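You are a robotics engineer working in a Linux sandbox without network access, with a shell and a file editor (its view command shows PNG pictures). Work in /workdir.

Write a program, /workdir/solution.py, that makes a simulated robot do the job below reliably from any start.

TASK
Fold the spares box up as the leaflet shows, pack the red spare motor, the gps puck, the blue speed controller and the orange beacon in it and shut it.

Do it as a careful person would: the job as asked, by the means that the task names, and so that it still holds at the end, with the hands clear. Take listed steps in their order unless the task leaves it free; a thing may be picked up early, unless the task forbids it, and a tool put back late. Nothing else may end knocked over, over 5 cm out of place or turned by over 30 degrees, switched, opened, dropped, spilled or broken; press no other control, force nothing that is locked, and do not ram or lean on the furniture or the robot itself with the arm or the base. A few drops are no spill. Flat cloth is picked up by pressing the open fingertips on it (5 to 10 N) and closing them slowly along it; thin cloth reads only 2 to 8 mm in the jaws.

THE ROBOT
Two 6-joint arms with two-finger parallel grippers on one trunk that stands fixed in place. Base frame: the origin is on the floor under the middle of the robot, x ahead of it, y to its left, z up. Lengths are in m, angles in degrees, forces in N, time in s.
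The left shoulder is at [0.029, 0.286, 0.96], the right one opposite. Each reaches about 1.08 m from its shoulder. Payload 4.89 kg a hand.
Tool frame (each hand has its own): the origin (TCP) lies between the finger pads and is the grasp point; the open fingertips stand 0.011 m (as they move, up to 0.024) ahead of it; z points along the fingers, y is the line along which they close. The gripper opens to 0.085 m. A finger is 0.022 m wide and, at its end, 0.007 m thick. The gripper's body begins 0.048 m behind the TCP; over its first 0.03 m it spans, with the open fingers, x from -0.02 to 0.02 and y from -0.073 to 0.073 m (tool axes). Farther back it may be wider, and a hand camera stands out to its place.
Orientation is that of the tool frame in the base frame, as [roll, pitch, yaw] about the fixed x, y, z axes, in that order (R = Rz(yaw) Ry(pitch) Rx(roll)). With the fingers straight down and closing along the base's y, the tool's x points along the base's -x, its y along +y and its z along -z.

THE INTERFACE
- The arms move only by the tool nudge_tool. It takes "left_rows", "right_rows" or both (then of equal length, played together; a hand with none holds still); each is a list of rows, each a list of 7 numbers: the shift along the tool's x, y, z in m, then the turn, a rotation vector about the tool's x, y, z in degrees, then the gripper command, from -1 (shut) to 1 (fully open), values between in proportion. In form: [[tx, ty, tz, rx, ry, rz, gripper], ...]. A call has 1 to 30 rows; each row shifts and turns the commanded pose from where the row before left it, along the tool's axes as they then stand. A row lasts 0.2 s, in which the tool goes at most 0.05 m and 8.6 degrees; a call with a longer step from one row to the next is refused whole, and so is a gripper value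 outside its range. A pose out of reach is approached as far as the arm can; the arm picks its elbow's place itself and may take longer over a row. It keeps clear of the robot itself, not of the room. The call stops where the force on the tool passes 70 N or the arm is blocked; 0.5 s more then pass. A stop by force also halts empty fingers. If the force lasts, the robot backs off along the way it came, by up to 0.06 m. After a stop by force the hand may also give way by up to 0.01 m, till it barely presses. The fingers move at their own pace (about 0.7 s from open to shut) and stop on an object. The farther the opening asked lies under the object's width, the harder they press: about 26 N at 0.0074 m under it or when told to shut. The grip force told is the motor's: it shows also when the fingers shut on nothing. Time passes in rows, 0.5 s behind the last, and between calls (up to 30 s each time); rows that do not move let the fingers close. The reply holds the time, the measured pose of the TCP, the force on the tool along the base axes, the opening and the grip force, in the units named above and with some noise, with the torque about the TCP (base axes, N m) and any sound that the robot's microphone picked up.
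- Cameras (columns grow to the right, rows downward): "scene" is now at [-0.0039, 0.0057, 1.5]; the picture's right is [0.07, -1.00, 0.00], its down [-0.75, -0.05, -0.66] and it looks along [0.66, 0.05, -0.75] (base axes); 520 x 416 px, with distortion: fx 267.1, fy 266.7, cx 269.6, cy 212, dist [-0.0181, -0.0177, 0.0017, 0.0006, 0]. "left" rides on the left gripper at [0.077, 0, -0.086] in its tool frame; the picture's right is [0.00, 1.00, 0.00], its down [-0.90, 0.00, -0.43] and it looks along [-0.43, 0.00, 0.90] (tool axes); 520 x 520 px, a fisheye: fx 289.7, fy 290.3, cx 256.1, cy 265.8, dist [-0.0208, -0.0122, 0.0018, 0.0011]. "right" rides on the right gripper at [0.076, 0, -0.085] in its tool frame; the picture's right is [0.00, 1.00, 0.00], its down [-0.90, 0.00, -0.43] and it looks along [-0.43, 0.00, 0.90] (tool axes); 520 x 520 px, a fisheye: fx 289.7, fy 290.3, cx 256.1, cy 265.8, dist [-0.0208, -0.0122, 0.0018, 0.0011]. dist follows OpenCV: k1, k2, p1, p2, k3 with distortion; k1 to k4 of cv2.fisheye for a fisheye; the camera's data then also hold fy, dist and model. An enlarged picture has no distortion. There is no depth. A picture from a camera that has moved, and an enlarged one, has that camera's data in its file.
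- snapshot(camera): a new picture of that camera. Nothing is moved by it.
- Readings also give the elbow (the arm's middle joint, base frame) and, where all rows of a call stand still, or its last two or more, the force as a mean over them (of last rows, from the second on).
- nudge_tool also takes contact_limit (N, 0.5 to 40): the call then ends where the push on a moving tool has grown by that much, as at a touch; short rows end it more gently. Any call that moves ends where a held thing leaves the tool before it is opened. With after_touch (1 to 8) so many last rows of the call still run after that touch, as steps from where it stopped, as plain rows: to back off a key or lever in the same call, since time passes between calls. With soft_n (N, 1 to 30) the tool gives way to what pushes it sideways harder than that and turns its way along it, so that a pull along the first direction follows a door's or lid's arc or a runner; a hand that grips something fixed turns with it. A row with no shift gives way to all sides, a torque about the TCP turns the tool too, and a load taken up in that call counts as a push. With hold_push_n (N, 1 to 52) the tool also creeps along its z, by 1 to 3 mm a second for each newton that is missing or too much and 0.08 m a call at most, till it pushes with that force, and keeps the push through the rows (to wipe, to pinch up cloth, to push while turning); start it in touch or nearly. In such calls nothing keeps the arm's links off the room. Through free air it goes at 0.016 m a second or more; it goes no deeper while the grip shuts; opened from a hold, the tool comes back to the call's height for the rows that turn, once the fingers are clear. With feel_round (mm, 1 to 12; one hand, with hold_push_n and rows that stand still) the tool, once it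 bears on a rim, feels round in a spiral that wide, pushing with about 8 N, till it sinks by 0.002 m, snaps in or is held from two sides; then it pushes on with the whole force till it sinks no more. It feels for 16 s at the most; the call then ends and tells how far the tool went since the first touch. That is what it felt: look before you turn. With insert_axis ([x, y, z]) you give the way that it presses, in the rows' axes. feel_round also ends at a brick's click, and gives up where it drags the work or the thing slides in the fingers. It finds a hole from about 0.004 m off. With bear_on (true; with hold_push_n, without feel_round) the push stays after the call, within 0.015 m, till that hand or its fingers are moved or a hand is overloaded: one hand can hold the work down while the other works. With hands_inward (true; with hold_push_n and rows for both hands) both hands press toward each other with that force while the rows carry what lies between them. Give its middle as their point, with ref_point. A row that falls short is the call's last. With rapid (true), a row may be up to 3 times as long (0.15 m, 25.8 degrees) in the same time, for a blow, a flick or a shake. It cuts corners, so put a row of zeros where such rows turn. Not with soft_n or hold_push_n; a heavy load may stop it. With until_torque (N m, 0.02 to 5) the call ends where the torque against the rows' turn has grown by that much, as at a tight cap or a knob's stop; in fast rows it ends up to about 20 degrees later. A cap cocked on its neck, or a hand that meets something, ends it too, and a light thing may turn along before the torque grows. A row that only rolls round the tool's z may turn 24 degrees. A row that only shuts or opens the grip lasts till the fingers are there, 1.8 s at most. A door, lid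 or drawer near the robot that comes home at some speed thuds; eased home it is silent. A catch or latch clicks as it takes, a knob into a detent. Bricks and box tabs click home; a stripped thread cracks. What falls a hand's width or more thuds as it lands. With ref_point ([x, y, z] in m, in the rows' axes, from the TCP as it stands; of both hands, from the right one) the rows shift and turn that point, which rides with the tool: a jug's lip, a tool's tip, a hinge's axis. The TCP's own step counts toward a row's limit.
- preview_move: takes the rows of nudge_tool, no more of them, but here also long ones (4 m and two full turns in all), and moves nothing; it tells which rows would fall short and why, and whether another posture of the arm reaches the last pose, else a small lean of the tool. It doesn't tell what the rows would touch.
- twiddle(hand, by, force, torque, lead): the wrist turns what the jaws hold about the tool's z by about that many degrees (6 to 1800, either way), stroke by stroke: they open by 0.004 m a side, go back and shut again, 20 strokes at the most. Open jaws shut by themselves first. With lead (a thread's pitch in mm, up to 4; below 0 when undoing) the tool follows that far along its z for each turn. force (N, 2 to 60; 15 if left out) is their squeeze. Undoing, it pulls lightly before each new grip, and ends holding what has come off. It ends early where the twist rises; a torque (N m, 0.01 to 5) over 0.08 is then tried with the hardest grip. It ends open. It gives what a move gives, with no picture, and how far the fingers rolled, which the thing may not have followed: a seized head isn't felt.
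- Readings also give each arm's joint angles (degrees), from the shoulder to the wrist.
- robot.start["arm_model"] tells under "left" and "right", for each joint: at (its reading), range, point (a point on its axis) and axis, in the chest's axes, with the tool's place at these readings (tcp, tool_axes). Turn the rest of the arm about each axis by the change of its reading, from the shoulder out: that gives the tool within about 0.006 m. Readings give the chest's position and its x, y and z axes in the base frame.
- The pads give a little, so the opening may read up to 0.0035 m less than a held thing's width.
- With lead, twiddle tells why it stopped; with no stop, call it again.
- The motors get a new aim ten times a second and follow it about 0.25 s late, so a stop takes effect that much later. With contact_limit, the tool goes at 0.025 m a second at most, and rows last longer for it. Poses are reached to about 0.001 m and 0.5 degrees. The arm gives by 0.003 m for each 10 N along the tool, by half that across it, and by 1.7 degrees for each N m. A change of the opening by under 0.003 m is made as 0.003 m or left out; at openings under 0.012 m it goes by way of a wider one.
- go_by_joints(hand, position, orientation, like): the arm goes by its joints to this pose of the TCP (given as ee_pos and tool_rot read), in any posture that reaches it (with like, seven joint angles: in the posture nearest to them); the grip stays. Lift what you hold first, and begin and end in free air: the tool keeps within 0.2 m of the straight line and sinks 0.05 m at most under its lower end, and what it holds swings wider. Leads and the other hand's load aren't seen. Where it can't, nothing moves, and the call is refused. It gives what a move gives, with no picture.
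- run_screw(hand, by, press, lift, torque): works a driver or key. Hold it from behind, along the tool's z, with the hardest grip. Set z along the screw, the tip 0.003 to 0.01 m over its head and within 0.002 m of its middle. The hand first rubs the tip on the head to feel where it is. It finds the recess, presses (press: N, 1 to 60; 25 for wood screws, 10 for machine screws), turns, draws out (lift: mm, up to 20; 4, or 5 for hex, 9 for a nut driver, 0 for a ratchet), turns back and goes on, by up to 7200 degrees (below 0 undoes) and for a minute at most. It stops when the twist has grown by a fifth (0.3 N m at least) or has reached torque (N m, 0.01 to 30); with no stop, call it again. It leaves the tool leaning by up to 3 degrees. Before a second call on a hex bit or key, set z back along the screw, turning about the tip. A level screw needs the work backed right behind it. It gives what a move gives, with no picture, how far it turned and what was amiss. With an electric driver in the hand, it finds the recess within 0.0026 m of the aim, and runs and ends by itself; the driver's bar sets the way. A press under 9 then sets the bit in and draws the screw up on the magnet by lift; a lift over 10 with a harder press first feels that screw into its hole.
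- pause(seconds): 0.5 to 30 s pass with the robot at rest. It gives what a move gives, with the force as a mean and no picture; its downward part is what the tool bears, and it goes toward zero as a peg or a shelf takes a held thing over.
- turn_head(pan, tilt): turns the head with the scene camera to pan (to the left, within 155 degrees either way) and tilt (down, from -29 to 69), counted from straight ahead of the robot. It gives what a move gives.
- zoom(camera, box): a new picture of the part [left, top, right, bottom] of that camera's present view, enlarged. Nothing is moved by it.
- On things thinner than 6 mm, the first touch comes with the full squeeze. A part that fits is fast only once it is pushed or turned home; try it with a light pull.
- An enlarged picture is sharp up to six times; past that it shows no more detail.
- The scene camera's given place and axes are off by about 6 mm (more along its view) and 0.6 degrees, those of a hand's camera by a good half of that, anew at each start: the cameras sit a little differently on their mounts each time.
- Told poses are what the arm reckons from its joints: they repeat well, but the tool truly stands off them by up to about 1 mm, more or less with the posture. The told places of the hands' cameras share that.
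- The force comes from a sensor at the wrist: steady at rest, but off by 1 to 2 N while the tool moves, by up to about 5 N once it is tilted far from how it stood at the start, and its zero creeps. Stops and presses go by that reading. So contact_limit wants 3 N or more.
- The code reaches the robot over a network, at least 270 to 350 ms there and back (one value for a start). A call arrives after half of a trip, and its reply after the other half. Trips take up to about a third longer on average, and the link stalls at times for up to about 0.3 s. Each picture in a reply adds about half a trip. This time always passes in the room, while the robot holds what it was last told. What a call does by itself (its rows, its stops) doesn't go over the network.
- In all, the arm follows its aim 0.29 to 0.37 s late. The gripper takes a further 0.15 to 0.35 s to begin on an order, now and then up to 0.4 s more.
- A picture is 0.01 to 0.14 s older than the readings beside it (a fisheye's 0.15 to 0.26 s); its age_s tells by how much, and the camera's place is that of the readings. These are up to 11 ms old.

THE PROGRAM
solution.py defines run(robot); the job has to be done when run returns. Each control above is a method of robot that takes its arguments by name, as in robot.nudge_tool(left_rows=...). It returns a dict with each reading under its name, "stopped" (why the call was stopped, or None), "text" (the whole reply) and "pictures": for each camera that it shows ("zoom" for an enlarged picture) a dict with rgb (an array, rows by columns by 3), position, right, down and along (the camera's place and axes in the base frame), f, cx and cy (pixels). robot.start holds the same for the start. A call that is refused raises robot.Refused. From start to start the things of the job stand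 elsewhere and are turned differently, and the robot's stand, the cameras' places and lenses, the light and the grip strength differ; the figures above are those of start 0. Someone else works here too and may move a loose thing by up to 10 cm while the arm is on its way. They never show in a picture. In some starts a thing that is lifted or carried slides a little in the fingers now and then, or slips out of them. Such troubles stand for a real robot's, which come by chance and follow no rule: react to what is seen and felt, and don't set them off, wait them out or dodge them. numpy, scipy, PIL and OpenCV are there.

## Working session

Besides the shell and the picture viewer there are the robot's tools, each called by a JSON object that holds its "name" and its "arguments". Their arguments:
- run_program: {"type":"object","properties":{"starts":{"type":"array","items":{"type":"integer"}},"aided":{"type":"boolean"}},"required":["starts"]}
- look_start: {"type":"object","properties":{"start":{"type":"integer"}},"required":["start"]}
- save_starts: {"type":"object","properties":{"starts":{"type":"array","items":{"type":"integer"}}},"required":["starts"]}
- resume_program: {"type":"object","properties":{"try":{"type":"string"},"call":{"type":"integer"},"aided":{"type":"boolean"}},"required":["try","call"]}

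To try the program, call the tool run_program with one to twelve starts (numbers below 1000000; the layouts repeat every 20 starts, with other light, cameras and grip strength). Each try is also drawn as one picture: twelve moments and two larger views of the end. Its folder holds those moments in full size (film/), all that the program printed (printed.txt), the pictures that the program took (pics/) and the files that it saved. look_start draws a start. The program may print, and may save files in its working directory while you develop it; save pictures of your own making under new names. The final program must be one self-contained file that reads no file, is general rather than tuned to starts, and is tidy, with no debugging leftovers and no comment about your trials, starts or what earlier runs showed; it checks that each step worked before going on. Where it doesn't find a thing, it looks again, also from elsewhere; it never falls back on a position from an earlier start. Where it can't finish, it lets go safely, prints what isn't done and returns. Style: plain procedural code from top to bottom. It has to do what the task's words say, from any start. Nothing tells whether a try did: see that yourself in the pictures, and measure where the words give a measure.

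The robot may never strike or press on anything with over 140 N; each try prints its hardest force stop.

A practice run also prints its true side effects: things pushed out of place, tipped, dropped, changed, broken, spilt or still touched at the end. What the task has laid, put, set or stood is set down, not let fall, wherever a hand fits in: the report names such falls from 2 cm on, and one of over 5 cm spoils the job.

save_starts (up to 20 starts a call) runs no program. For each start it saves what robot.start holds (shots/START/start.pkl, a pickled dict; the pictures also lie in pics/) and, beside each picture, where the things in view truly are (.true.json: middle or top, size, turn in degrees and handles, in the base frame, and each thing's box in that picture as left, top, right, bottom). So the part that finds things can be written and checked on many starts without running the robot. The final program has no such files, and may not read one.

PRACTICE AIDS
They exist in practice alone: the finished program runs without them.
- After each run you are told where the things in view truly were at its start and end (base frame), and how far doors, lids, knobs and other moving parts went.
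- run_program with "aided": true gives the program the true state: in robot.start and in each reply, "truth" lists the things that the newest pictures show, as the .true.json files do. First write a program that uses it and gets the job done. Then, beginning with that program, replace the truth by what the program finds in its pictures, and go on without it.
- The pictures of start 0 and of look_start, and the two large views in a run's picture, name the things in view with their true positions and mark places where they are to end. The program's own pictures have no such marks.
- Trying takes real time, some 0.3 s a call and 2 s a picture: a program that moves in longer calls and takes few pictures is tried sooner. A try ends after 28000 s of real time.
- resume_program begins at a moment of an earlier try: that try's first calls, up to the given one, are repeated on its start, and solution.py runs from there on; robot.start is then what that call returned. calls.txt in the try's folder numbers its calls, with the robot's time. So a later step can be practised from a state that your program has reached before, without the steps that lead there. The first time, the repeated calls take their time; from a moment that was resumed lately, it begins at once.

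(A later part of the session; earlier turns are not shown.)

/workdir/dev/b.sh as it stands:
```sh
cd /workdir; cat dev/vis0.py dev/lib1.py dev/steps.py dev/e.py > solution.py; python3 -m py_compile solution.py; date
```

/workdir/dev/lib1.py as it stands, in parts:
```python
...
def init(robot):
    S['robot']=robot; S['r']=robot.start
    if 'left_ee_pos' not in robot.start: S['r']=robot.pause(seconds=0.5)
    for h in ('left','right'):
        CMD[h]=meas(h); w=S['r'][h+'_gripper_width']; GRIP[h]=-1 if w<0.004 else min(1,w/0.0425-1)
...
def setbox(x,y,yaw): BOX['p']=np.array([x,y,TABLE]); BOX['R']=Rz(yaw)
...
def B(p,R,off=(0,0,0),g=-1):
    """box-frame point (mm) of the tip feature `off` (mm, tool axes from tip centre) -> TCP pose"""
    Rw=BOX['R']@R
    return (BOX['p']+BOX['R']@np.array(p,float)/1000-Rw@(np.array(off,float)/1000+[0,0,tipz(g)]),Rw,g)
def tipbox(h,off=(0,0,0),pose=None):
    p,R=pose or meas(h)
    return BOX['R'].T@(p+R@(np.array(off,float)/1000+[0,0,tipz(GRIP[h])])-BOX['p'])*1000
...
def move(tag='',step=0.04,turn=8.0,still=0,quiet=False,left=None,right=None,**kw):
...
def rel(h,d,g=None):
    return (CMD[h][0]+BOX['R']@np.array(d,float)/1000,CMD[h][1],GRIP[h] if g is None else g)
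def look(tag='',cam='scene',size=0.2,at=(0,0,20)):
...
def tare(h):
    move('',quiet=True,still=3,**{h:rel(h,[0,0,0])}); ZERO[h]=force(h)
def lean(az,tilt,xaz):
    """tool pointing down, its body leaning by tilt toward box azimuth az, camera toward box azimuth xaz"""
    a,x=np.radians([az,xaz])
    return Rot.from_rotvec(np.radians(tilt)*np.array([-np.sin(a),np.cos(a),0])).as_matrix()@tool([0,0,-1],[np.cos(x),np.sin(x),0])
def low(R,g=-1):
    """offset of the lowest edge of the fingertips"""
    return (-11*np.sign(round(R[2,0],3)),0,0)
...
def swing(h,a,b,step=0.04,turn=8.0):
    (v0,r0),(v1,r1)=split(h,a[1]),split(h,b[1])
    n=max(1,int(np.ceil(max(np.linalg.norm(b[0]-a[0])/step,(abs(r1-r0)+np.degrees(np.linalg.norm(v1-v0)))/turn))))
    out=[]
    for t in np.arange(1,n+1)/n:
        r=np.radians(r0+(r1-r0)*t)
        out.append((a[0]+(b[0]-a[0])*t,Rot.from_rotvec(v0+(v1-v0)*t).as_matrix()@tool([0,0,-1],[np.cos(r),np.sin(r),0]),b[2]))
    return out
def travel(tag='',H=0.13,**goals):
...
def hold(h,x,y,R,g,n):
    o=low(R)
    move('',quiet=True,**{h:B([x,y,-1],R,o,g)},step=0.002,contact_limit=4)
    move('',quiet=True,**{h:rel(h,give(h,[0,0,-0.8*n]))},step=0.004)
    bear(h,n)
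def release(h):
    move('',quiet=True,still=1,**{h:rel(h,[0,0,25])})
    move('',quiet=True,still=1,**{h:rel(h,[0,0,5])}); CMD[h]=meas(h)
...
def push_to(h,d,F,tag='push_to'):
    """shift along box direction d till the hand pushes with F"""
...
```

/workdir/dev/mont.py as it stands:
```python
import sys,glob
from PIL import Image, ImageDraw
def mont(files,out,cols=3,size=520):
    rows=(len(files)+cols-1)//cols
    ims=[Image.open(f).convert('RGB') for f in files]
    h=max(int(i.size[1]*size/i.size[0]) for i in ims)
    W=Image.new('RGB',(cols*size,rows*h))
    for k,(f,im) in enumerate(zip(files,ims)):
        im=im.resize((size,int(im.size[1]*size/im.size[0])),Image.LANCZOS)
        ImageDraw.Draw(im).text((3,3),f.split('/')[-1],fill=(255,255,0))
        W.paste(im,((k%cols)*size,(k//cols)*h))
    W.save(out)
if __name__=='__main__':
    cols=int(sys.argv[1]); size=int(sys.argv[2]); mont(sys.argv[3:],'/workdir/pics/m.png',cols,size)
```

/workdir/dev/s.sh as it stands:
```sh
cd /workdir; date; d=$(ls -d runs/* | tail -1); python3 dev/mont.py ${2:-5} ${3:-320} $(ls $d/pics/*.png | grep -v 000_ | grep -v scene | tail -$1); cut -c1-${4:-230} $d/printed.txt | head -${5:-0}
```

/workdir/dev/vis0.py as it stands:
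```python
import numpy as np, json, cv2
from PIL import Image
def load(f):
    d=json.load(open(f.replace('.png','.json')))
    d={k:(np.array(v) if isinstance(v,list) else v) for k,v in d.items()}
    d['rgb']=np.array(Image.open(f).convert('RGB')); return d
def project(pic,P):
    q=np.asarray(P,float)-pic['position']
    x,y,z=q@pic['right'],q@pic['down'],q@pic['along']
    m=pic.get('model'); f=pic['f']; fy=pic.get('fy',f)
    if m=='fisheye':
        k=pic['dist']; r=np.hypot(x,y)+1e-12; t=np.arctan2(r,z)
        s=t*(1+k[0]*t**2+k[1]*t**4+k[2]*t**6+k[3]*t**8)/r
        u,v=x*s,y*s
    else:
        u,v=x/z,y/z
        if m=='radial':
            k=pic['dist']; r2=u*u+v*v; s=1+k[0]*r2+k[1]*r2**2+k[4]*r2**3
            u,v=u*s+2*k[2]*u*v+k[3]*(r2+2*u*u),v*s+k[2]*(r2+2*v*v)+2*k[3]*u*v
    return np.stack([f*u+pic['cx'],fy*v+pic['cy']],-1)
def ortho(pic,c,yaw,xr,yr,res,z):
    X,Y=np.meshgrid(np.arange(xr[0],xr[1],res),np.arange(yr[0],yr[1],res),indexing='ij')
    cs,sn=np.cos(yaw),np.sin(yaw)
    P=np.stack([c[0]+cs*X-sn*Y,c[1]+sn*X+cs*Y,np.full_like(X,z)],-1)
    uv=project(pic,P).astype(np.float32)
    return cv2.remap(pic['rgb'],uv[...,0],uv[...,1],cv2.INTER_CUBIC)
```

{"name": "resume_program", "arguments": {"try": "018_start2", "call": 58, "aided": true}}

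```text
start 2: the program ran to its end; ended at 247 s after 48 calls; force stops 0; side effects: spares box inner is still touched; picture: runs/021_start2/film.png
truly, at the start (base frame, m): spares box middle [0.529, 0.071, 0.741], turned -176.0 degrees; red spare motor middle [0.662, -0.229, 0.751], turned 39.0 degrees; spares box inside top [0.529, 0.069, 0.743], turned -176.0 degrees; gps puck middle [0.754, -0.094, 0.749], turned -155.0 degrees; blue speed controller middle [0.755, 0.121, 0.748], turned 7.0 degrees; orange beacon middle [0.639, 0.31, 0.749], turned -103.0 degrees; spares box lid flap middle [0.548, -0.217, 0.741], turned to 0.0 degrees (shut 90.0, open 0.0); spares box left lid wing middle [0.647, -0.122, 0.741], turned to 0.0 degrees (shut 90.0, open 0.0); spares box lid middle [0.542, -0.126, 0.741], turned to 0.0 degrees (shut 90.0, open 0.0); spares box left front ear middle [0.638, 0.18, 0.741], turned to -0.0 degrees (shut 90.0, open 0.0); spares box left back ear middle [0.651, -0.022, 0.741], turned to 0.0 degrees (shut 90.0, open 0.0); gps mast middle [0.827, 0.667, 0.79], turned 90.0 degrees; spares box inner wall middle [0.519, 0.227, 0.741], turned to 0.0 degrees (shut 90.0, open 0.0); spares box right lid wing middle [0.436, -0.136, 0.741], turned to 0.0 degrees (shut 90.0, open 0.0); spares box wall top middle [0.521, 0.2, 0.741], turned to -0.0 degrees (shut 90.0, open 0.0); spares box back wall middle [0.536, -0.03, 0.741], turned to -0.0 degrees (shut 90.0, open 0.0)
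truly, at the end (base frame, m): spares box middle [0.533, 0.05, 0.741], turned -176.0 degrees; spares box inside top [0.534, 0.048, 0.743], turned -176.0 degrees; gps puck middle [0.754, -0.094, 0.749], turned -155.0 degrees; blue speed controller middle [0.755, 0.121, 0.748], turned 7.0 degrees; orange beacon middle [0.639, 0.31, 0.749], turned -103.0 degrees; spares box inner wall middle [0.526, 0.157, 0.767], turned to 5.2 degrees (shut 90.0, open 0.0); spares box front wall middle [0.527, 0.151, 0.741], turned to -0.0 degrees (shut 90.0, open 0.0); spares box wall top middle [0.525, 0.173, 0.745], turned to 121.9 degrees (shut 90.0, open 0.0); spares box right front ear middle [0.46, 0.121, 0.772], turned to 84.2 degrees (shut 90.0, open 0.0); spares box left front ear middle [0.598, 0.131, 0.772], turned to 83.5 degrees (shut 90.0, open 0.0); spares box right side middle [0.436, 0.044, 0.765], turned to 76.2 degrees (shut 90.0, open 0.0); spares box left side middle [0.631, 0.056, 0.765], turned to 75.8 degrees (shut 90.0, open 0.0); spares box right back ear middle [0.468, -0.028, 0.772], turned to 89.6 degrees (shut 90.0, open 0.0); spares box left back ear middle [0.609, -0.019, 0.772], turned to 89.6 degrees (shut 90.0, open 0.0); spares box back wall middle [0.54, -0.051, 0.741], turned to -0.0 degrees (shut 90.0, open 0.0); spares box lid middle [0.546, -0.147, 0.741], turned to 0.0 degrees (shut 90.0, open 0.0)
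truly, parts that move: spares box lid flap turns from 90 (shut) to 0 (open) degrees: 0 at the start, 0 to 0 on the way, 0 at the end; spares box left lid wing turns from 90 (shut) to 0 (open) degrees: 0 at the start, 0 to 0.1 on the way, 0.1 at the end; spares box lid turns from 90 (shut) to 0 (open) degrees: 0 at the start, 0 to 0.1 on the way, 0 at the end; spares box left front ear turns from 90 (shut) to 0 (open) degrees: -0 at the start, -0 to 95.4 on the way, 83.5 at the end; spares box left back ear turns from 90 (shut) to 0 (open) degrees: 0 at the start, 0 to 89.8 on the way, 89.6 at the end; spares box inner wall turns from 90 (shut) to 0 (open) degrees: 0 at the start, 0 to 14.1 on the way, 5.2 at the end; spares box right lid wing turns from 90 (shut) to 0 (open) degrees: 0 at the start, 0 to 0.2 on the way, 0.2 at the end; spares box wall top turns from 90 (shut) to 0 (open) degrees: -0 at the start, -0.4 to 151.7 on the way, 121.9 at the end
.532, 0.072, 0.741] -176.0 tilt 0; inner wall 6; wall top 101; front wall 2; right front ear 84; left front ear 84; right back ear 90; left back ear 90; left side 76; right side 76
[29] sweep |l -0.2,-75.8,52.5 e -0.1,-0.2,-0.7 F -0.0,-1.2,0.6 w45
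[30] LOOK y-95: box [0.532, 0.072, 0.741] -176.0 tilt 0; inner wall 8; front wall 5; wall top 120; right front ear 84; left front ear 84; right back ear 90; left back ear 90; left side 76; right side 76
[31] sweep |l -0.1,-59.6,50.5 e -0.0,0.0,-0.7 F -0.1,-1.4,0.9 w45
[32] LOOK y-79: box [0.532, 0.072, 0.741] -176.0 tilt 0; inner wall 9; front wall 4; right front ear 87; left front ear 87; wall top 133; right back ear 90; left back ear 90; left side 76; right side 76
[33] sweep |l 0.0,-58.3,37.7 e -0.0,-0.9,-0.1 F 0.2,-0.7,1.7 w45
[34] LOOK y-79: box [0.532, 0.072, 0.741] -176.0 tilt 0; inner wall 10; right front ear 88; left front ear 88; wall top 140; right back ear 90; left back ear 90; right side 76; left side 76
[35] sweep |l 0.0,-57.1,21.8 e 0.1,-0.5,-0.2 F -1.0,-1.6,2.7 w45
[36] LOOK y-79: box [0.532, 0.072, 0.741] -176.0 tilt 0; inner wall 10; right front ear 94; left front ear 94; wall top 149; right back ear 90; left back ear 90; right side 76; left side 76
[37] close |l 0.1,-62.3,21.9 e 0.2,0.3,-0.1 F -0.3,0.0,1.0 w32
[38] LOOK w32: box [0.532, 0.072, 0.741] -176.0 tilt 0; inner wall 9; right front ear 94; left front ear 94; wall top 150; right back ear 90; left back ear 90; right side 76; left side 76
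[39] close |l -0.3,-68.7,21.7 e -0.2,-0.1,-0.3 F -0.1,0.5,1.1 w20
[40] LOOK w20: box [0.532, 0.072, 0.741] -176.0 tilt 0; inner wall 9; right front ear 94; wall top 151; left front ear 94; right back ear 90; left back ear 90; right side 76; left side 76
[41] close |l -0.5,-72.7,21.8 e -0.4,-0.1,-0.2 F -0.3,-0.0,1.3 w12
[42] LOOK w12: box [0.532, 0.072, 0.741] -176.0 tilt 0; inner wall 9; wall top 150; right front ear 94; left front ear 94; right back ear 90; left back ear 90; right side 76; left side 76
[45] pinch |l -0.7,-72.8,21.1 e -0.6,-0.2,-1.2 F -0.3,-1.0,1.6 w0
[46] LOOK pinch: box [0.532, 0.066, 0.741] -176.0 tilt 0; inner wall 9; wall top 152; right front ear 95; left front ear 95; right back ear 90; left back ear 90; right side 76; left side 76
[47] open |l -0.7,-72.9,22.4 e -0.6,-0.3,-0.8 F -0.4,-0.9,1.1 w34
[48] LOOK open: box [0.533, 0.05, 0.741] -176.0 tilt 0; inner wall 5; wall top 122; right front ear 84; left front ear 84; right side 76; left side 76; right back ear 90; left back ear 90
```

```bash
sh /workdir/dev/s.sh 18 5 320 230 26
```

```text
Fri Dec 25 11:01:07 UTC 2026
[1] go |l 0.0,-197.9,8.3 e 0.1,0.1,0.3 F 0.3,0.5,0.8 w0 |r 1.4,19.5,15.8 e 1.4,1.5,-0.9 F 0.1,-0.4,0.0 w85
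[4] bear |r -0.2,17.9,6.8 e -0.2,2.6,11.4 F 6.6,7.4,37.9 w86
[6] table |l 0.2,-197.4,-0.0 e 0.3,0.7,0.0 F 0.7,-0.5,1.1 w0 STOP touch
[7] edge |l -0.0,-191.1,0.2 e 0.1,-2.9,0.2 F -0.7,-8.9,1.2 w0
[8] push_to |l 0.0,-191.1,0.2 e 0.1,-3.6,0.2 F -0.3,-12.9,1.5 w0
[9] lift |l -0.1,-177.6,47.0 e 0.1,-1.9,0.3 F -1.5,-7.2,1.2 w0
[11] LOOK 28: box [0.532, 0.072, 0.741] -176.0 tilt 0; inner wall 13; wall top 14; right back ear 90; left back ear 90; front wall 15; right side 76; left side 76; right front ear 84; left front ear 83
[12] push |l 0.6,-155.7,42.8 e 0.7,-0.1,-0.4 F -0.4,-2.7,1.5 w0
[13] LOOK y-145: box [0.532, 0.072, 0.741] -176.0 tilt 0; inner wall 13; wall top 45; front wall 10; right back ear 90; left back ear 90; right side 76; left side 76; right front ear 84; left front ear 83
[14] push |l 0.5,-138.8,35.9 e 0.7,-0.8,0.5 F 1.0,-5.0,1.7 w0
[15] LOOK y-128: box [0.532, 0.072, 0.741] -176.0 tilt 0; inner wall 14; wall top 64; front wall 11; right back ear 90; left back ear 90; right side 76; left side 76; right front ear 84; left front ear 83
[16] push |l 0.6,-121.6,33.3 e 0.7,-1.6,-0.1 F -1.1,-4.1,0.4 w0
[17] LOOK y-110: box [0.532, 0.072, 0.741] -176.0 tilt 0; inner wall 13; wall top 99; front wall 11; right back ear 90; left back ear 90; right front ear 84; left front ear 83; right side 76; left side 76
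[18] push |l 0.4,-88.9,33.3 e 0.5,-0.4,-0.1 F 0.2,-1.3,1.8 w0
[19] LOOK y-78: box [0.532, 0.072, 0.741] -176.0 tilt 0; inner wall 11; front wall 5; wall top 132; right front ear 88; left front ear 88; right back ear 90; left back ear 90; right side 76; left side 76
[20] push |l 0.9,-84.9,33.3 e 1.0,-0.9,-0.1 F -0.6,-1.2,2.2 w0
[21] LOOK over: box [0.532, 0.072, 0.741] -176.0 tilt 0; inner wall 11; front wall 4; wall top 134; right front ear 88; left front ear 88; right back ear 90; left back ear 90; right side 76; left side 76
[22] back |l 0.3,-160.2,39.4 e 0.5,-0.2,-1.0 F -0.0,-0.3,0.5 w0
[23] LOOK rest: box [0.532, 0.072, 0.741] -176.0 tilt 0; inner wall 5; wall top 77; right back ear 90; left back ear 90; right side 76; left side 76; right front ear 84; left front ear 84
[24] turn |l 0.4,-180.8,53.1 e 0.6,-0.2,-0.1 F -0.3,-0.0,0.0 w45
[25] sweep |l 0.1,-130.7,52.1 e 0.2,-0.1,-1.1 F -0.5,0.4,0.5 w45
[26] LOOK y-150: box [0.532, 0.072, 0.741] -176.0 tilt 0; inner wall 5; wall top 77; right back ear 90; left back ear 90; left side 76; right side 76; right front ear 84; left front ear 84
[27] sweep |l 0.3,-96.1,52.5 e 0.4,-0.5,-0.7 F -0.2,-1.2,1.2 w45
[28] LOOK y-115: box [0.532, 0.072, 0.741] -176.0 tilt 0; inner wall 6; wall top 101; front wall 2; right front ear 84; left front ear 84; right back ear 90; left back ear 90; left side 76; right side 76
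[29] sweep |l -0.2,-75.8,52.5 e -0.1,-0.2,-0.7 F -0.0,-1.2,0.6 w45
[30] LOOK y-95: box [0.532, 0.072, 0.741] -176.0 tilt 0; inner wall 8; front wall 5; wall top 120; right front ear 84; left front ear 84; right back ear 90; left back ear 90; left side 76; right side 76
```

View /workdir/pics/m.png

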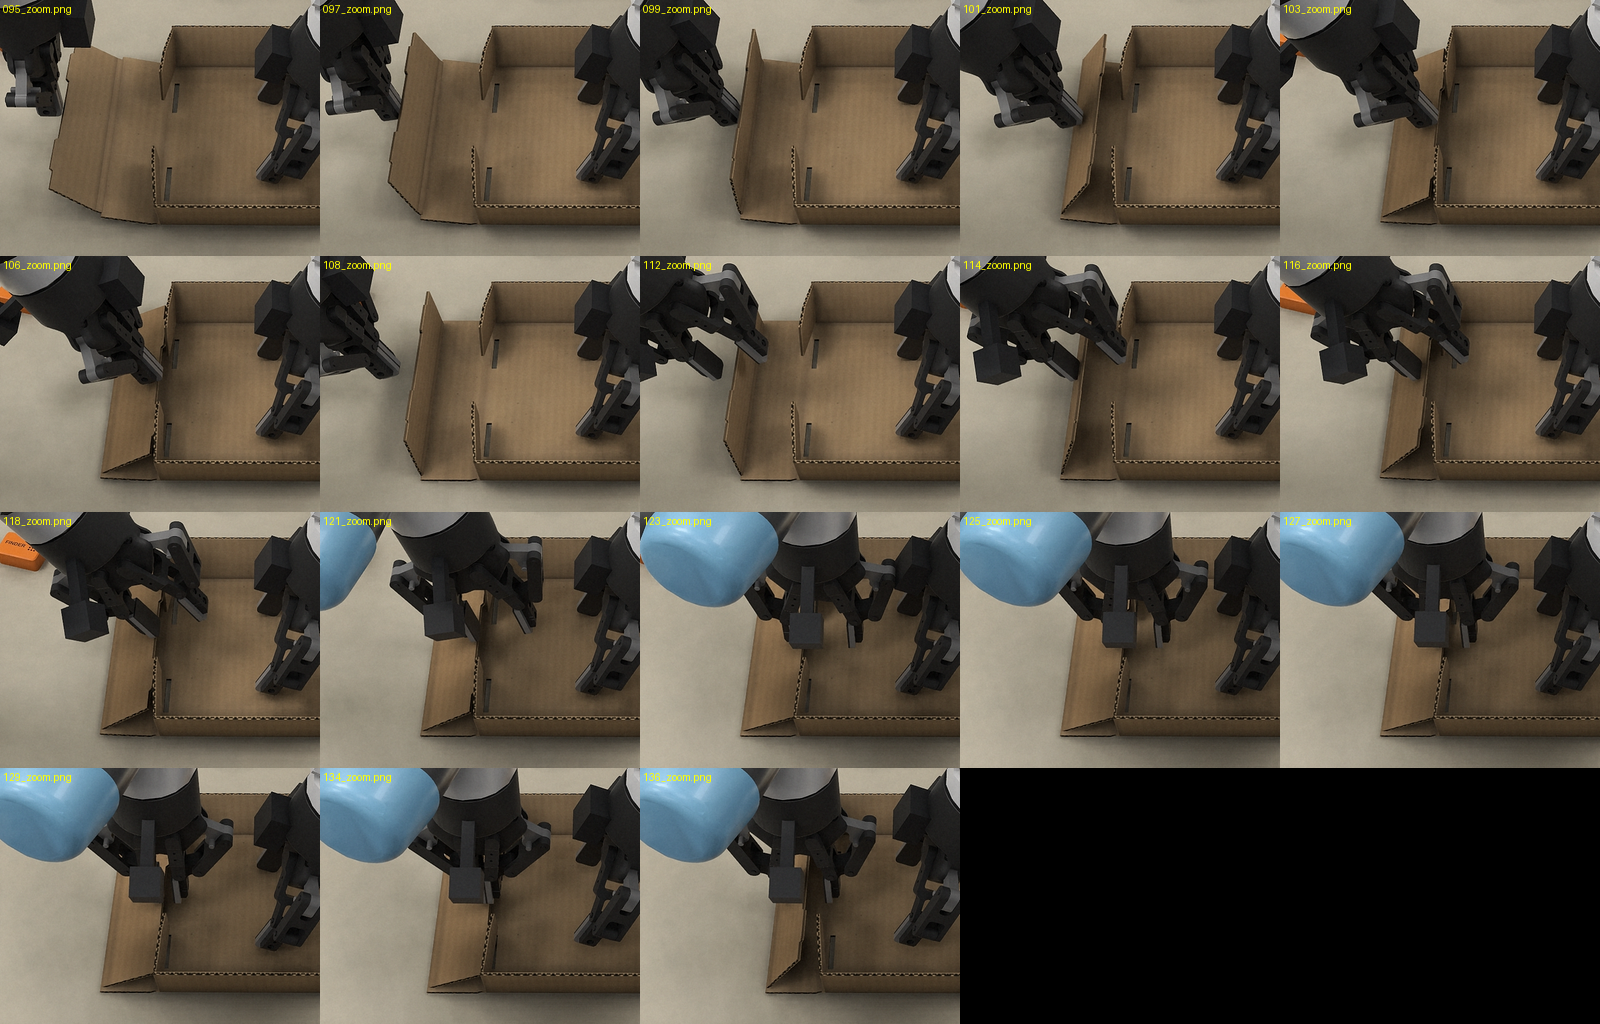

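```bash
cd /workdir; cat > dev/e.py <<'E'
def run(robot):
    init(robot); setbox(0.5309,0.0706,-176.4)
    Rh=lean(90,25,90); Rp=lean(0,0,-90); o=(-11,0,0)
    travel('go',right=B([0,28,12],Rh,low(Rh),1),left=B([0,-187,8],Rp,o))
    hold('right',0,28,Rh,1,40)
    tare('left')
    move('table',left=B([0,-187,-3],Rp,o),step=0.002,contact_limit=3)
    z=tipbox('left',o)[2]
    move('edge',left=B([0,-177,z],Rp,o),step=0.003,still=3)
    r0=100.4-push_to('left',[0,1,0],11)
    def at(t,r,l=0):
        t=np.radians(t); return B([0,-76.6-r*np.cos(t),z+r*np.sin(t)],lean(-90,l,-90),o)
    L=lambda s:look(s,size=0.15,at=(0,-80,30))
    move('lift',left=[at(*a) for a in ((2,r0),(4,r0),(7,r0),(10,r0),(14,r0+.5,6),(18,r0+1,14))],still=2); L('18')
    move('lift',left=[at(*a) for a in ((22,r0+1,22),(26,r0+1,30),(30,r0,35),(35,r0-2,35))],still=2); L('35')
    move('lift',left=[at(*a) for a in ((42,92,35),(50,80,35))],step=0.008,still=2); L('50')
    move('lift',left=[at(*a) for a in ((60,62,35),(70,50,30),(80,44,25),(88,40,20))],step=0.008,still=2); L('88')
    for t in (94,100,106):
        move('over',left=at(t,40,20),step=0.003,still=3); L('t%d'%t)
    move('back',left=at(88,40,20),step=0.005)
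    for y,zz in ((-80,85),(-65,85),(-50,78),(-40,62)):
        move('sweep',left=B([0,y,zz],lean(-90,10,-90),o),step=0.008,still=3); L('y%d'%y)
E
sh dev/b.sh
```

```text
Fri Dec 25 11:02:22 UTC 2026
```

{"name": "resume_program", "arguments": {"try": "018_start2", "call": 58, "aided": true}}

```text
start 2: the program ran to its end; ended at 223 s after 32 calls; force stops 0; side effects: spares box is still touched; spares box inner is still touched; picture: runs/022_start2/film.png
truly, at the start (base frame, m): spares box middle [0.529, 0.071, 0.741], turned -176.0 degrees; red spare motor middle [0.662, -0.229, 0.751], turned 39.0 degrees; spares box inside top [0.529, 0.069, 0.743], turned -176.0 degrees; gps puck middle [0.754, -0.094, 0.749], turned -155.0 degrees; blue speed controller middle [0.755, 0.121, 0.748], turned 7.0 degrees; orange beacon middle [0.639, 0.31, 0.749], turned -103.0 degrees; spares box lid flap middle [0.548, -0.217, 0.741], turned to 0.0 degrees (shut 90.0, open 0.0); spares box left lid wing middle [0.647, -0.122, 0.741], turned to 0.0 degrees (shut 90.0, open 0.0); spares box lid middle [0.542, -0.126, 0.741], turned to 0.0 degrees (shut 90.0, open 0.0); spares box left front ear middle [0.638, 0.18, 0.741], turned to -0.0 degrees (shut 90.0, open 0.0); spares box left back ear middle [0.651, -0.022, 0.741], turned to 0.0 degrees (shut 90.0, open 0.0); gps mast middle [0.827, 0.667, 0.79], turned 90.0 degrees; spares box inner wall middle [0.519, 0.227, 0.741], turned to 0.0 degrees (shut 90.0, open 0.0); spares box right lid wing middle [0.436, -0.136, 0.741], turned to 0.0 degrees (shut 90.0, open 0.0); spares box wall top middle [0.521, 0.2, 0.741], turned to -0.0 degrees (shut 90.0, open 0.0); spares box back wall middle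 [0.536, -0.03, 0.741], turned to -0.0 degrees (shut 90.0, open 0.0)
truly, at the end (base frame, m): spares box middle [0.532, 0.072, 0.741], turned -176.0 degrees; spares box inside top [0.532, 0.07, 0.743], turned -176.0 degrees; gps puck middle [0.754, -0.094, 0.749], turned -155.0 degrees; blue speed controller middle [0.755, 0.121, 0.748], turned 7.0 degrees; orange beacon middle [0.639, 0.31, 0.749], turned -103.0 degrees; spares box inner wall middle [0.53, 0.106, 0.805], turned to 11.9 degrees (shut 90.0, open 0.0); spares box wall top middle [0.528, 0.129, 0.79], turned to 27.8 degrees (shut 90.0, open 0.0); spares box front wall middle [0.528, 0.14, 0.765], turned to 109.6 degrees (shut 90.0, open 0.0); spares box back wall middle [0.538, -0.029, 0.741], turned to 0.2 degrees (shut 90.0, open 0.0); spares box left back ear middle [0.616, 0.004, 0.776], turned to 89.8 degrees (shut 90.0, open 0.0); spares box right back ear middle [0.458, -0.006, 0.776], turned to 89.8 degrees (shut 90.0, open 0.0); spares box right front ear middle [0.44, 0.115, 0.771], turned to 147.4 degrees (shut 90.0, open 0.0); spares box left front ear middle [0.618, 0.126, 0.771], turned to 147.4 degrees (shut 90.0, open 0.0); spares box left side middle [0.635, 0.078, 0.763], turned to 61.0 degrees (shut 90.0, open 0.0); spares box right side middle [0.429, 0.065, 0.763], turned to 61.0 degrees (shut 90.0, open 0.0); spares box lid middle [0.544, -0.125, 0.742], turned to -0.2 degrees (shut 90.0, open 0.0)
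truly, parts that move: spares box lid flap turns from 90 (shut) to 0 (open) degrees: 0 at the start, 0 to 0 on the way, 0 at the end; spares box left lid wing turns from 90 (shut) to 0 (open) degrees: 0 at the start, 0 to 0.1 on the way, 0.1 at the end; spares box lid turns from 90 (shut) to 0 (open) degrees: 0 at the start, -0.2 to 0.1 on the way, -0.2 at the end; spares box left front ear turns from 90 (shut) to 0 (open) degrees: -0 at the start, -0 to 148.8 on the way, 147.4 at the end; spares box left back ear turns from 90 (shut) to 0 (open) degrees: 0 at the start, 0 to 89.8 on the way, 89.8 at the end; spares box inner wall turns from 90 (shut) to 0 (open) degrees: 0 at the start, 0 to 12.4 on the way, 11.9 at the end; spares box right lid wing turns from 90 (shut) to 0 (open) degrees: 0 at the start, 0 to 0.2 on the way, 0.2 at the end; spares box wall top turns from 90 (shut) to 0 (open) degrees: -0 at the start, -0.4 to 27.8 on the way, 27.8 at the end
; right front ear 84; left front ear 83
[14] lift |l 0.7,-137.3,55.2 e 0.7,-0.1,0.4 F 0.1,-1.8,-0.5 w0
[15] LOOK 50: box [0.532, 0.072, 0.741] -176.0 tilt 0; inner wall 6; wall top 7; front wall 46; right back ear 90; left back ear 90; right side 76; left side 76; right front ear 84; left front ear 83
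[16] lift |l 0.3,-89.0,36.9 e 0.3,-0.5,0.8 F -0.2,-3.6,1.6 w0
[17] LOOK 88: box [0.532, 0.072, 0.741] -176.0 tilt 0; wall top 1; inner wall 1; front wall 90; right front ear 90; left front ear 90; right back ear 90; left back ear 90; right side 76; left side 76
[18] over |l 0.2,-86.0,36.7 e 0.2,-1.7,0.7 F 0.1,-7.4,3.4 w0
[19] LOOK t94: box [0.532, 0.072, 0.741] -176.0 tilt 0; wall top 1; inner wall 1; front wall 94; right front ear 108; left front ear 107; right back ear 90; left back ear 90; left side 75; right side 76
[20] over |l 0.1,-82.3,36.2 e 0.2,-2.2,0.7 F -0.2,-8.4,2.8 w0
[21] LOOK t100: box [0.532, 0.072, 0.741] -176.0 tilt 0; wall top 1; inner wall 1; front wall 100; right back ear 90; left back ear 90; left front ear 129; right front ear 140; right side 74; left side 70
[22] over |l 0.2,-78.0,35.4 e 0.3,-1.9,0.9 F -0.2,-9.8,3.4 w0
[23] LOOK t106: box [0.532, 0.072, 0.741] -176.0 tilt 0; wall top 1; front wall 106; inner wall 1; left back ear 90; right back ear 90; right front ear 149; left front ear 149; left side 66; right side 66
[24] back |l 1.0,-88.1,35.9 e 1.1,0.2,-0.3 F -0.7,-1.4,0.2 w0
[25] sweep |l 0.0,-90.4,82.5 e 0.2,0.5,-0.6 F 0.1,-0.7,-0.6 w0
[26] LOOK y-80: box [0.532, 0.072, 0.741] -176.0 tilt 0; inner wall 1; wall top 2; front wall 88; left back ear 90; right back ear 90; right front ear 89; left side 65; right side 65; left front ear 89
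[27] sweep |l -0.3,-75.5,82.4 e -0.2,0.4,-0.7 F 0.3,-1.7,-0.6 w0
[28] LOOK y-65: box [0.532, 0.072, 0.741] -176.0 tilt 0; inner wall 3; wall top 4; front wall 97; left back ear 90; right back ear 90; right front ear 106; left side 65; right side 65; left front ear 106
[29] sweep |l -0.1,-61.1,76.2 e 0.0,-0.2,0.1 F 0.1,-2.1,3.4 w0
[30] LOOK y-50: box [0.532, 0.072, 0.741] -176.0 tilt 0; inner wall 10; wall top 12; front wall 103; left back ear 90; right back ear 90; right front ear 127; left side 63; right side 63; left front ear 127
[31] sweep |l -0.5,-49.8,61.9 e -0.3,1.0,1.8 F -0.3,-0.9,7.2 w0
[32] LOOK y-40: box [0.532, 0.072, 0.741] -176.0 tilt 0; inner wall 12; wall top 28; front wall 110; left back ear 90; right back ear 90; right front ear 148; left front ear 148; left side 61; right side 61
```

```bash
sh /workdir/dev/s.sh 11 4 360 230 12
```

```text
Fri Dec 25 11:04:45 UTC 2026
[1] go |l 0.0,-197.9,8.3 e 0.1,0.1,0.3 F 0.3,0.5,0.8 w0 |r 1.4,19.5,15.8 e 1.4,1.5,-0.9 F 0.1,-0.4,0.0 w85
[4] bear |r -0.2,17.9,6.8 e -0.2,2.6,11.4 F 6.6,7.4,37.9 w86
[6] table |l 0.2,-197.4,-0.0 e 0.3,0.7,0.0 F 0.7,-0.5,1.1 w0 STOP touch
[7] edge |l -0.0,-191.1,0.2 e 0.1,-2.9,0.2 F -0.7,-8.9,1.2 w0
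[8] push_to |l -0.0,-191.1,0.2 e 0.1,-3.4,0.2 F -0.4,-10.0,1.3 w0
[9] lift |l -0.2,-185.0,28.6 e -0.1,-1.6,0.3 F -1.2,-6.8,1.1 w0
[11] LOOK 18: box [0.532, 0.072, 0.741] -176.0 tilt 0; inner wall 9; wall top 10; right back ear 90; left back ear 90; front wall 8; right side 76; left side 76; right front ear 84; left front ear 83
[12] lift |l 0.3,-167.7,50.9 e 0.4,-1.9,1.3 F -1.1,-5.7,2.8 w0
[13] LOOK 35: box [0.532, 0.072, 0.741] -176.0 tilt 0; inner wall 12; wall top 14; right back ear 90; left back ear 90; right side 76; front wall 23; left side 76; right front ear 84; left front ear 83
[14] lift |l 0.7,-137.3,55.2 e 0.7,-0.1,0.4 F 0.1,-1.8,-0.5 w0
[15] LOOK 50: box [0.532, 0.072, 0.741] -176.0 tilt 0; inner wall 6; wall top 7; front wall 46; right back ear 90; left back ear 90; right side 76; left side 76; right front ear 84; left front ear 83
[16] lift |l 0.3,-89.0,36.9 e 0.3,-0.5,0.8 F -0.2,-3.6,1.6 w0
```

View /workdir/pics/m.png

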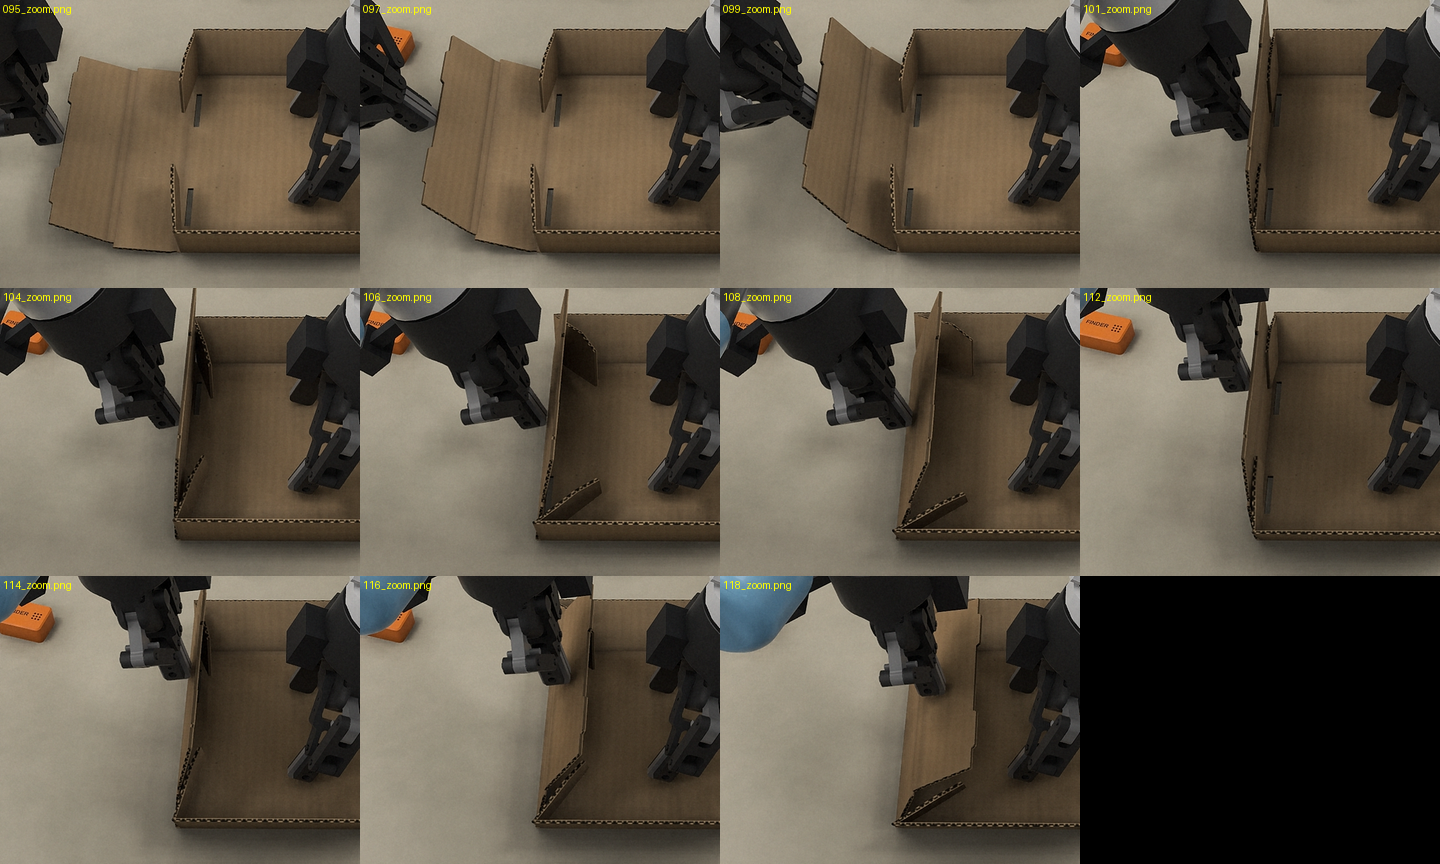

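```bash
cd /workdir; cat > dev/e.py <<'E'
def run(robot):
    init(robot); setbox(0.5309,0.0706,-176.4)
    Rh=lean(90,25,90); Rp=lean(0,0,-90); o=(-11,0,0)
    travel('go',right=B([0,28,12],Rh,low(Rh),1),left=B([0,-187,8],Rp,o))
    hold('right',0,28,Rh,1,40)
    tare('left')
    move('table',left=B([0,-187,-3],Rp,o),step=0.002,contact_limit=3)
    z=tipbox('left',o)[2]
    move('edge',left=B([0,-177,z],Rp,o),step=0.003,still=3)
    r0=100.4-push_to('left',[0,1,0],12)
    def at(t,r,l=0):
        t=np.radians(t); return B([0,-76.6-r*np.cos(t),z+r*np.sin(t)],lean(-90,l,-90),o)
    L=lambda s:look(s,size=0.15,at=(0,-80,30))
    move('lift',left=[at(*a) for a in ((2,r0),(4,r0),(7,r0),(10,r0),(14,r0),(18,r0),(23,r0),(28,r0),(34,r0,-4),(40,r0,-8),(45,r0-1,-12))],still=2); L('45')
    move('curl',left=[at(*a) for a in ((50,r0-3,-15),(56,r0-7,-15),(62,r0-11,-10))],step=0.008,still=2); L('62')
    for y,zz,l in ((-112,64,10),(-90,64,10),(-70,68,10),(-56,68,10)):
        move('sweep',left=B([0,y,zz],lean(-90,l,-90),o),step=0.008,turn=5,still=2); L('y%d'%y)
    move('back',left=B([0,-150,68],lean(-90,10,-90),o),step=0.02,turn=5,still=2); L('rest')
    w=45; g=w/42.5-1; o=(0,w/2,0); R=lean(-90,30,0)
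    a=B([0,-190,70],lean(-90,10,-90),(-11,0,0))
    move('turn',left=[a]+swing('left',a,B([0,-200,42],R,o,g)),still=1)
    for y,zz,l in ((-150,42,30),(-115,42,30),(-95,42,30),(-79,40,30),(-79,32,15),(-79,22,0)):
        move('sweep',left=B([0,y,zz],lean(-90,l,0),o,g),step=0.008,turn=4,still=2); L('y%d'%y)
    for w in (32,20,12):
        g=w/42.5-1
        move('close',left=B([0,-78.5,22],lean(0,0,0),(0,w/2,0),g),step=0.002,still=3); L('w%d'%w)
    release('right')
    move('pinch',left=rel('left',[0,0,0],-1),still=4); L('pinch')
    move('open',left=rel('left',[0,0,0],-0.2),still=4); L('open')
E
sh dev/b.sh
```

```text
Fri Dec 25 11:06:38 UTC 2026
```

{"name": "resume_program", "arguments": {"try": "018_start2", "call": 58, "aided": true}}

```text
start 2: the program ran to its end; ended at 249 s after 48 calls; force stops 0; side effects: spares box inner is still touched; picture: runs/023_start2/film.png
truly, at the start (base frame, m): spares box middle [0.529, 0.071, 0.741], turned -176.0 degrees; red spare motor middle [0.662, -0.229, 0.751], turned 39.0 degrees; spares box inside top [0.529, 0.069, 0.743], turned -176.0 degrees; gps puck middle [0.754, -0.094, 0.749], turned -155.0 degrees; blue speed controller middle [0.755, 0.121, 0.748], turned 7.0 degrees; orange beacon middle [0.639, 0.31, 0.749], turned -103.0 degrees; spares box lid flap middle [0.548, -0.217, 0.741], turned to 0.0 degrees (shut 90.0, open 0.0); spares box left lid wing middle [0.647, -0.122, 0.741], turned to 0.0 degrees (shut 90.0, open 0.0); spares box lid middle [0.542, -0.126, 0.741], turned to 0.0 degrees (shut 90.0, open 0.0); spares box left front ear middle [0.638, 0.18, 0.741], turned to -0.0 degrees (shut 90.0, open 0.0); spares box left back ear middle [0.651, -0.022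, 0.741], turned to 0.0 degrees (shut 90.0, open 0.0); gps mast middle [0.827, 0.667, 0.79], turned 90.0 degrees; spares box inner wall middle [0.519, 0.227, 0.741], turned to 0.0 degrees (shut 90.0, open 0.0); spares box right lid wing middle [0.436, -0.136, 0.741], turned to 0.0 degrees (shut 90.0, open 0.0); spares box wall top middle [0.521, 0.2, 0.741], turned to -0.0 degrees (shut 90.0, open 0.0); spares box back wall middle [0.536, -0.03, 0.741], turned to -0.0 degrees (shut 90.0, open 0.0)
truly, at the end (base frame, m): spares box middle [0.533, 0.053, 0.742], turned -176.0 degrees; spares box inside top [0.533, 0.052, 0.743], turned -176.0 degrees; gps puck middle [0.754, -0.094, 0.749], turned -155.0 degrees; blue speed controller middle [0.755, 0.121, 0.748], turned 7.0 degrees; orange beacon middle [0.639, 0.31, 0.749], turned -103.0 degrees; spares box inner wall middle [0.528, 0.146, 0.759], turned to 5.9 degrees (shut 90.0, open 0.0); spares box front wall middle [0.527, 0.153, 0.748], turned to 16.2 degrees (shut 90.0, open 0.0); spares box wall top middle [0.526, 0.173, 0.756], turned to 151.8 degrees (shut 90.0, open 0.0); spares box right front ear middle [0.457, 0.11, 0.773], turned to 112.8 degrees (shut 90.0, open 0.0); spares box left front ear middle [0.602, 0.12, 0.773], turned to 112.8 degrees (shut 90.0, open 0.0); spares box right side middle [0.435, 0.047, 0.765], turned to 72.6 degrees (shut 90.0, open 0.0); spares box right back ear middle [0.466, -0.024, 0.773], turned to 89.7 degrees (shut 90.0, open 0.0); spares box left side middle [0.632, 0.059, 0.765], turned to 72.6 degrees (shut 90.0, open 0.0); spares box back wall middle [0.54, -0.048, 0.742], turned to -0.0 degrees (shut 90.0, open 0.0); spares box left back ear middle [0.61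, -0.015, 0.773], turned to 89.7 degrees (shut 90.0, open 0.0); spares box lid middle [0.546, -0.144, 0.741], turned to 0.0 degrees (shut 90.0, open 0.0)
truly, parts that move: spares box lid flap turns from 90 (shut) to 0 (open) degrees: 0 at the start, 0 to 0 on the way, 0 at the end; spares box left lid wing turns from 90 (shut) to 0 (open) degrees: 0 at the start, 0 to 0.1 on the way, 0.1 at the end; spares box lid turns from 90 (shut) to 0 (open) degrees: 0 at the start, 0 to 0.1 on the way, 0 at the end; spares box left front ear turns from 90 (shut) to 0 (open) degrees: -0 at the start, -0 to 134.4 on the way, 112.8 at the end; spares box left back ear turns from 90 (shut) to 0 (open) degrees: 0 at the start, 0 to 89.8 on the way, 89.7 at the end; spares box inner wall turns from 90 (shut) to 0 (open) degrees: 0 at the start, 0 to 14.2 on the way, 5.9 at the end; spares box right lid wing turns from 90 (shut) to 0 (open) degrees: 0 at the start, 0 to 0.2 on the way, 0.2 at the end; spares box wall top turns from 90 (shut) to 0 (open) degrees: -0 at the start, -0.4 to 152.4 on the way, 151.8 at the end
front ear 83; right back ear 90; left back ear 90; left side 76; right side 76
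[29] sweep |l 0.6,-77.7,55.8 e 0.7,-1.9,2.7 F -0.4,-7.8,7.0 w46
[30] LOOK y-95: box [0.532, 0.072, 0.741] -176.0 tilt 0; inner wall 6; wall top 106; front wall 34; right front ear 91; left front ear 92; left back ear 90; right back ear 90; left side 76; right side 76
[31] sweep |l 0.7,-64.1,57.8 e 0.8,-4.1,6.8 F 4.7,-15.2,18.7 w47
[32] LOOK y-79: box [0.532, 0.072, 0.741] -176.0 tilt 0; inner wall 3; wall top 114; front wall 46; right back ear 90; left back ear 90; right front ear 135; left front ear 134; right side 85; left side 85
[33] sweep |l 0.7,-58.2,38.7 e 0.8,-0.7,0.9 F -0.2,-1.9,3.7 w48
[34] LOOK y-79: box [0.532, 0.072, 0.741] -176.0 tilt 0; inner wall 7; front wall 22; wall top 137; right front ear 108; left front ear 108; left back ear 90; right back ear 90; left side 73; right side 73
[35] sweep |l 0.7,-56.5,23.1 e 0.8,0.0,1.1 F -0.5,-3.0,3.6 w46
[36] LOOK y-79: box [0.532, 0.072, 0.741] -176.0 tilt 0; inner wall 7; front wall 16; wall top 149; right front ear 111; left front ear 111; left back ear 90; right back ear 90; left side 73; right side 73
[37] close |l 0.2,-62.2,22.5 e 0.2,0.4,0.5 F 0.5,0.1,1.4 w32
[38] LOOK w32: box [0.532, 0.072, 0.741] -176.0 tilt 0; inner wall 7; front wall 14; wall top 151; right front ear 109; left front ear 109; left back ear 90; right back ear 90; right side 73; left side 73
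[39] close |l -0.4,-68.2,22.0 e -0.4,0.4,-0.0 F 0.1,0.5,1.7 w20
[40] LOOK w20: box [0.532, 0.072, 0.741] -176.0 tilt 0; inner wall 6; front wall 14; wall top 152; right front ear 109; left front ear 109; right back ear 90; left back ear 90; right side 73; left side 73
[41] close |l -0.2,-71.8,22.1 e -0.2,0.8,0.1 F 0.9,0.2,1.9 w12
[42] LOOK w12: box [0.532, 0.072, 0.741] -176.0 tilt 0; inner wall 6; front wall 15; wall top 152; right front ear 111; left front ear 111; right back ear 90; left back ear 90; right side 73; left side 73
[45] pinch |l -0.8,-71.7,22.6 e -0.8,0.8,0.3 F -0.1,-0.1,1.7 w0
[46] LOOK pinch: box [0.533, 0.069, 0.741] -176.0 tilt 0; inner wall 6; front wall 14; wall top 152; right front ear 110; left front ear 110; right back ear 90; left back ear 90; right side 73; left side 73
[47] open |l 0.2,-71.9,23.1 e 0.3,0.6,-0.1 F -0.1,-1.0,1.0 w34
[48] LOOK open: box [0.533, 0.053, 0.742] -176.0 tilt 0; inner wall 6; front wall 16; wall top 152; right front ear 113; left front ear 113; right side 73; right back ear 90; left side 73; left back ear 90
```

```bash
sh /workdir/dev/s.sh 18 5 320 200 30 | sed 's/right back ear 90; //; s/left back ear 90; //; s/LOOK//; s/box \[.*tilt 0;//'
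```

```text
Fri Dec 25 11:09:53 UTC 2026
[1] go |l 0.0,-197.9,8.3 e 0.1,0.1,0.3 F 0.3,0.5,0.8 w0 |r 1.4,19.5,15.8 e 1.4,1.5,-0.9 F 0.1,-0.4,0.0 w85
[4] bear |r -0.2,17.9,6.8 e -0.2,2.6,11.4 F 6.6,7.4,37.9 w86
[6] table |l 0.2,-197.4,-0.0 e 0.3,0.7,0.0 F 0.7,-0.5,1.1 w0 STOP touch
[7] edge |l -0.0,-191.1,0.2 e 0.1,-2.9,0.2 F -0.7,-8.9,1.2 w0
[8] push_to |l 0.0,-191.1,0.2 e 0.1,-3.6,0.2 F -0.3,-12.9,1.5 w0
[9] lift |l 0.3,-158.3,72.8 e 0.4,-1.1,0.9 F -0.6,-6.2,2.4 w0
[11]  45:  inner wall 14; wall top 20; front wall 28; right side 76; left side 76; right front ear 84; left front ear 8
[12] curl |l 0.7,-129.1,80.9 e 0.9,-0.1,1.0 F -0.9,-3.0,1.0 w0
[13]  62:  inner wall 14; wall top 50; front wall 30; right side 76; left side 76; right front ear 84; left front ear 8
[14] sweep |l 0.1,-122.6,63.1 e 0.4,0.4,1.0 F -0.7,-2.6,1.9 w0
[15]  y-112:  inner wall 11; wall top 71; front wall 24; right front ear 84; right side 76; left side 76; left front ea
[16] sweep |l 1.2,-101.1,62.0 e 1.2,-0.2,-0.1 F -1.2,-3.2,0.7 w0
[17]  y-90:  inner wall 11; wall top 88; front wall 33; right front ear 84; left front ear 83; right side 76; left side
[18] sweep |l 1.1,-80.6,66.0 e 1.1,0.2,-0.1 F -0.5,-1.0,0.9 w0
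[19]  y-70:  front wall 14; wall top 48; right front ear 84; left front ear 83; right side 76; left side 76
[20] sweep |l 0.6,-67.0,66.1 e 0.5,-0.1,0.0 F -0.6,-0.1,-0.2 w0
[21]  y-56:  front wall 14; right front ear 84; left front ear 83; wall top 48; right side 76; left side 76
[22] back |l 0.6,-160.5,66.0 e 0.6,0.4,-0.1 F -0.3,-0.5,0.1 w0
[23]  rest:  wall top 48; right side 76; left side 76; front wall 14; right front ear 84; left front ear 83
[24] turn |l 0.9,-180.9,53.2 e 1.0,-0.4,0.0 F -0.2,0.4,0.5 w45
[25] sweep |l 0.3,-130.0,53.6 e 0.4,0.6,0.4 F 0.2,0.4,0.3 w45
[26]  y-150:  wall top 48; front wall 14; left side 76; right side 76; right front ear 84; left front ear 83
[27] sweep |l 0.8,-95.4,54.3 e 0.8,0.3,1.1 F -0.8,-3.3,2.5 w45
[28]  y-115:  inner wall 5; wall top 85; front wall 21; right front ear 84; left front ear 83; left side 76; right side
[29] sweep |l 0.6,-77.7,55.8 e 0.7,-1.9,2.7 F -0.4,-7.8,7.0 w46
[30]  y-95:  inner wall 6; wall top 106; front wall 34; right front ear 91; left front ear 92; left side 76; right side
[31] sweep |l 0.7,-64.1,57.8 e 0.8,-4.1,6.8 F 4.7,-15.2,18.7 w47
[32]  y-79:  inner wall 3; wall top 114; front wall 46; right front ear 135; left front ear 134; right side 85; left si
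[33] sweep |l 0.7,-58.2,38.7 e 0.8,-0.7,0.9 F -0.2,-1.9,3.7 w48
[34]  y-79:  inner wall 7; front wall 22; wall top 137; right front ear 108; left front ear 108; left side 73; right si
```

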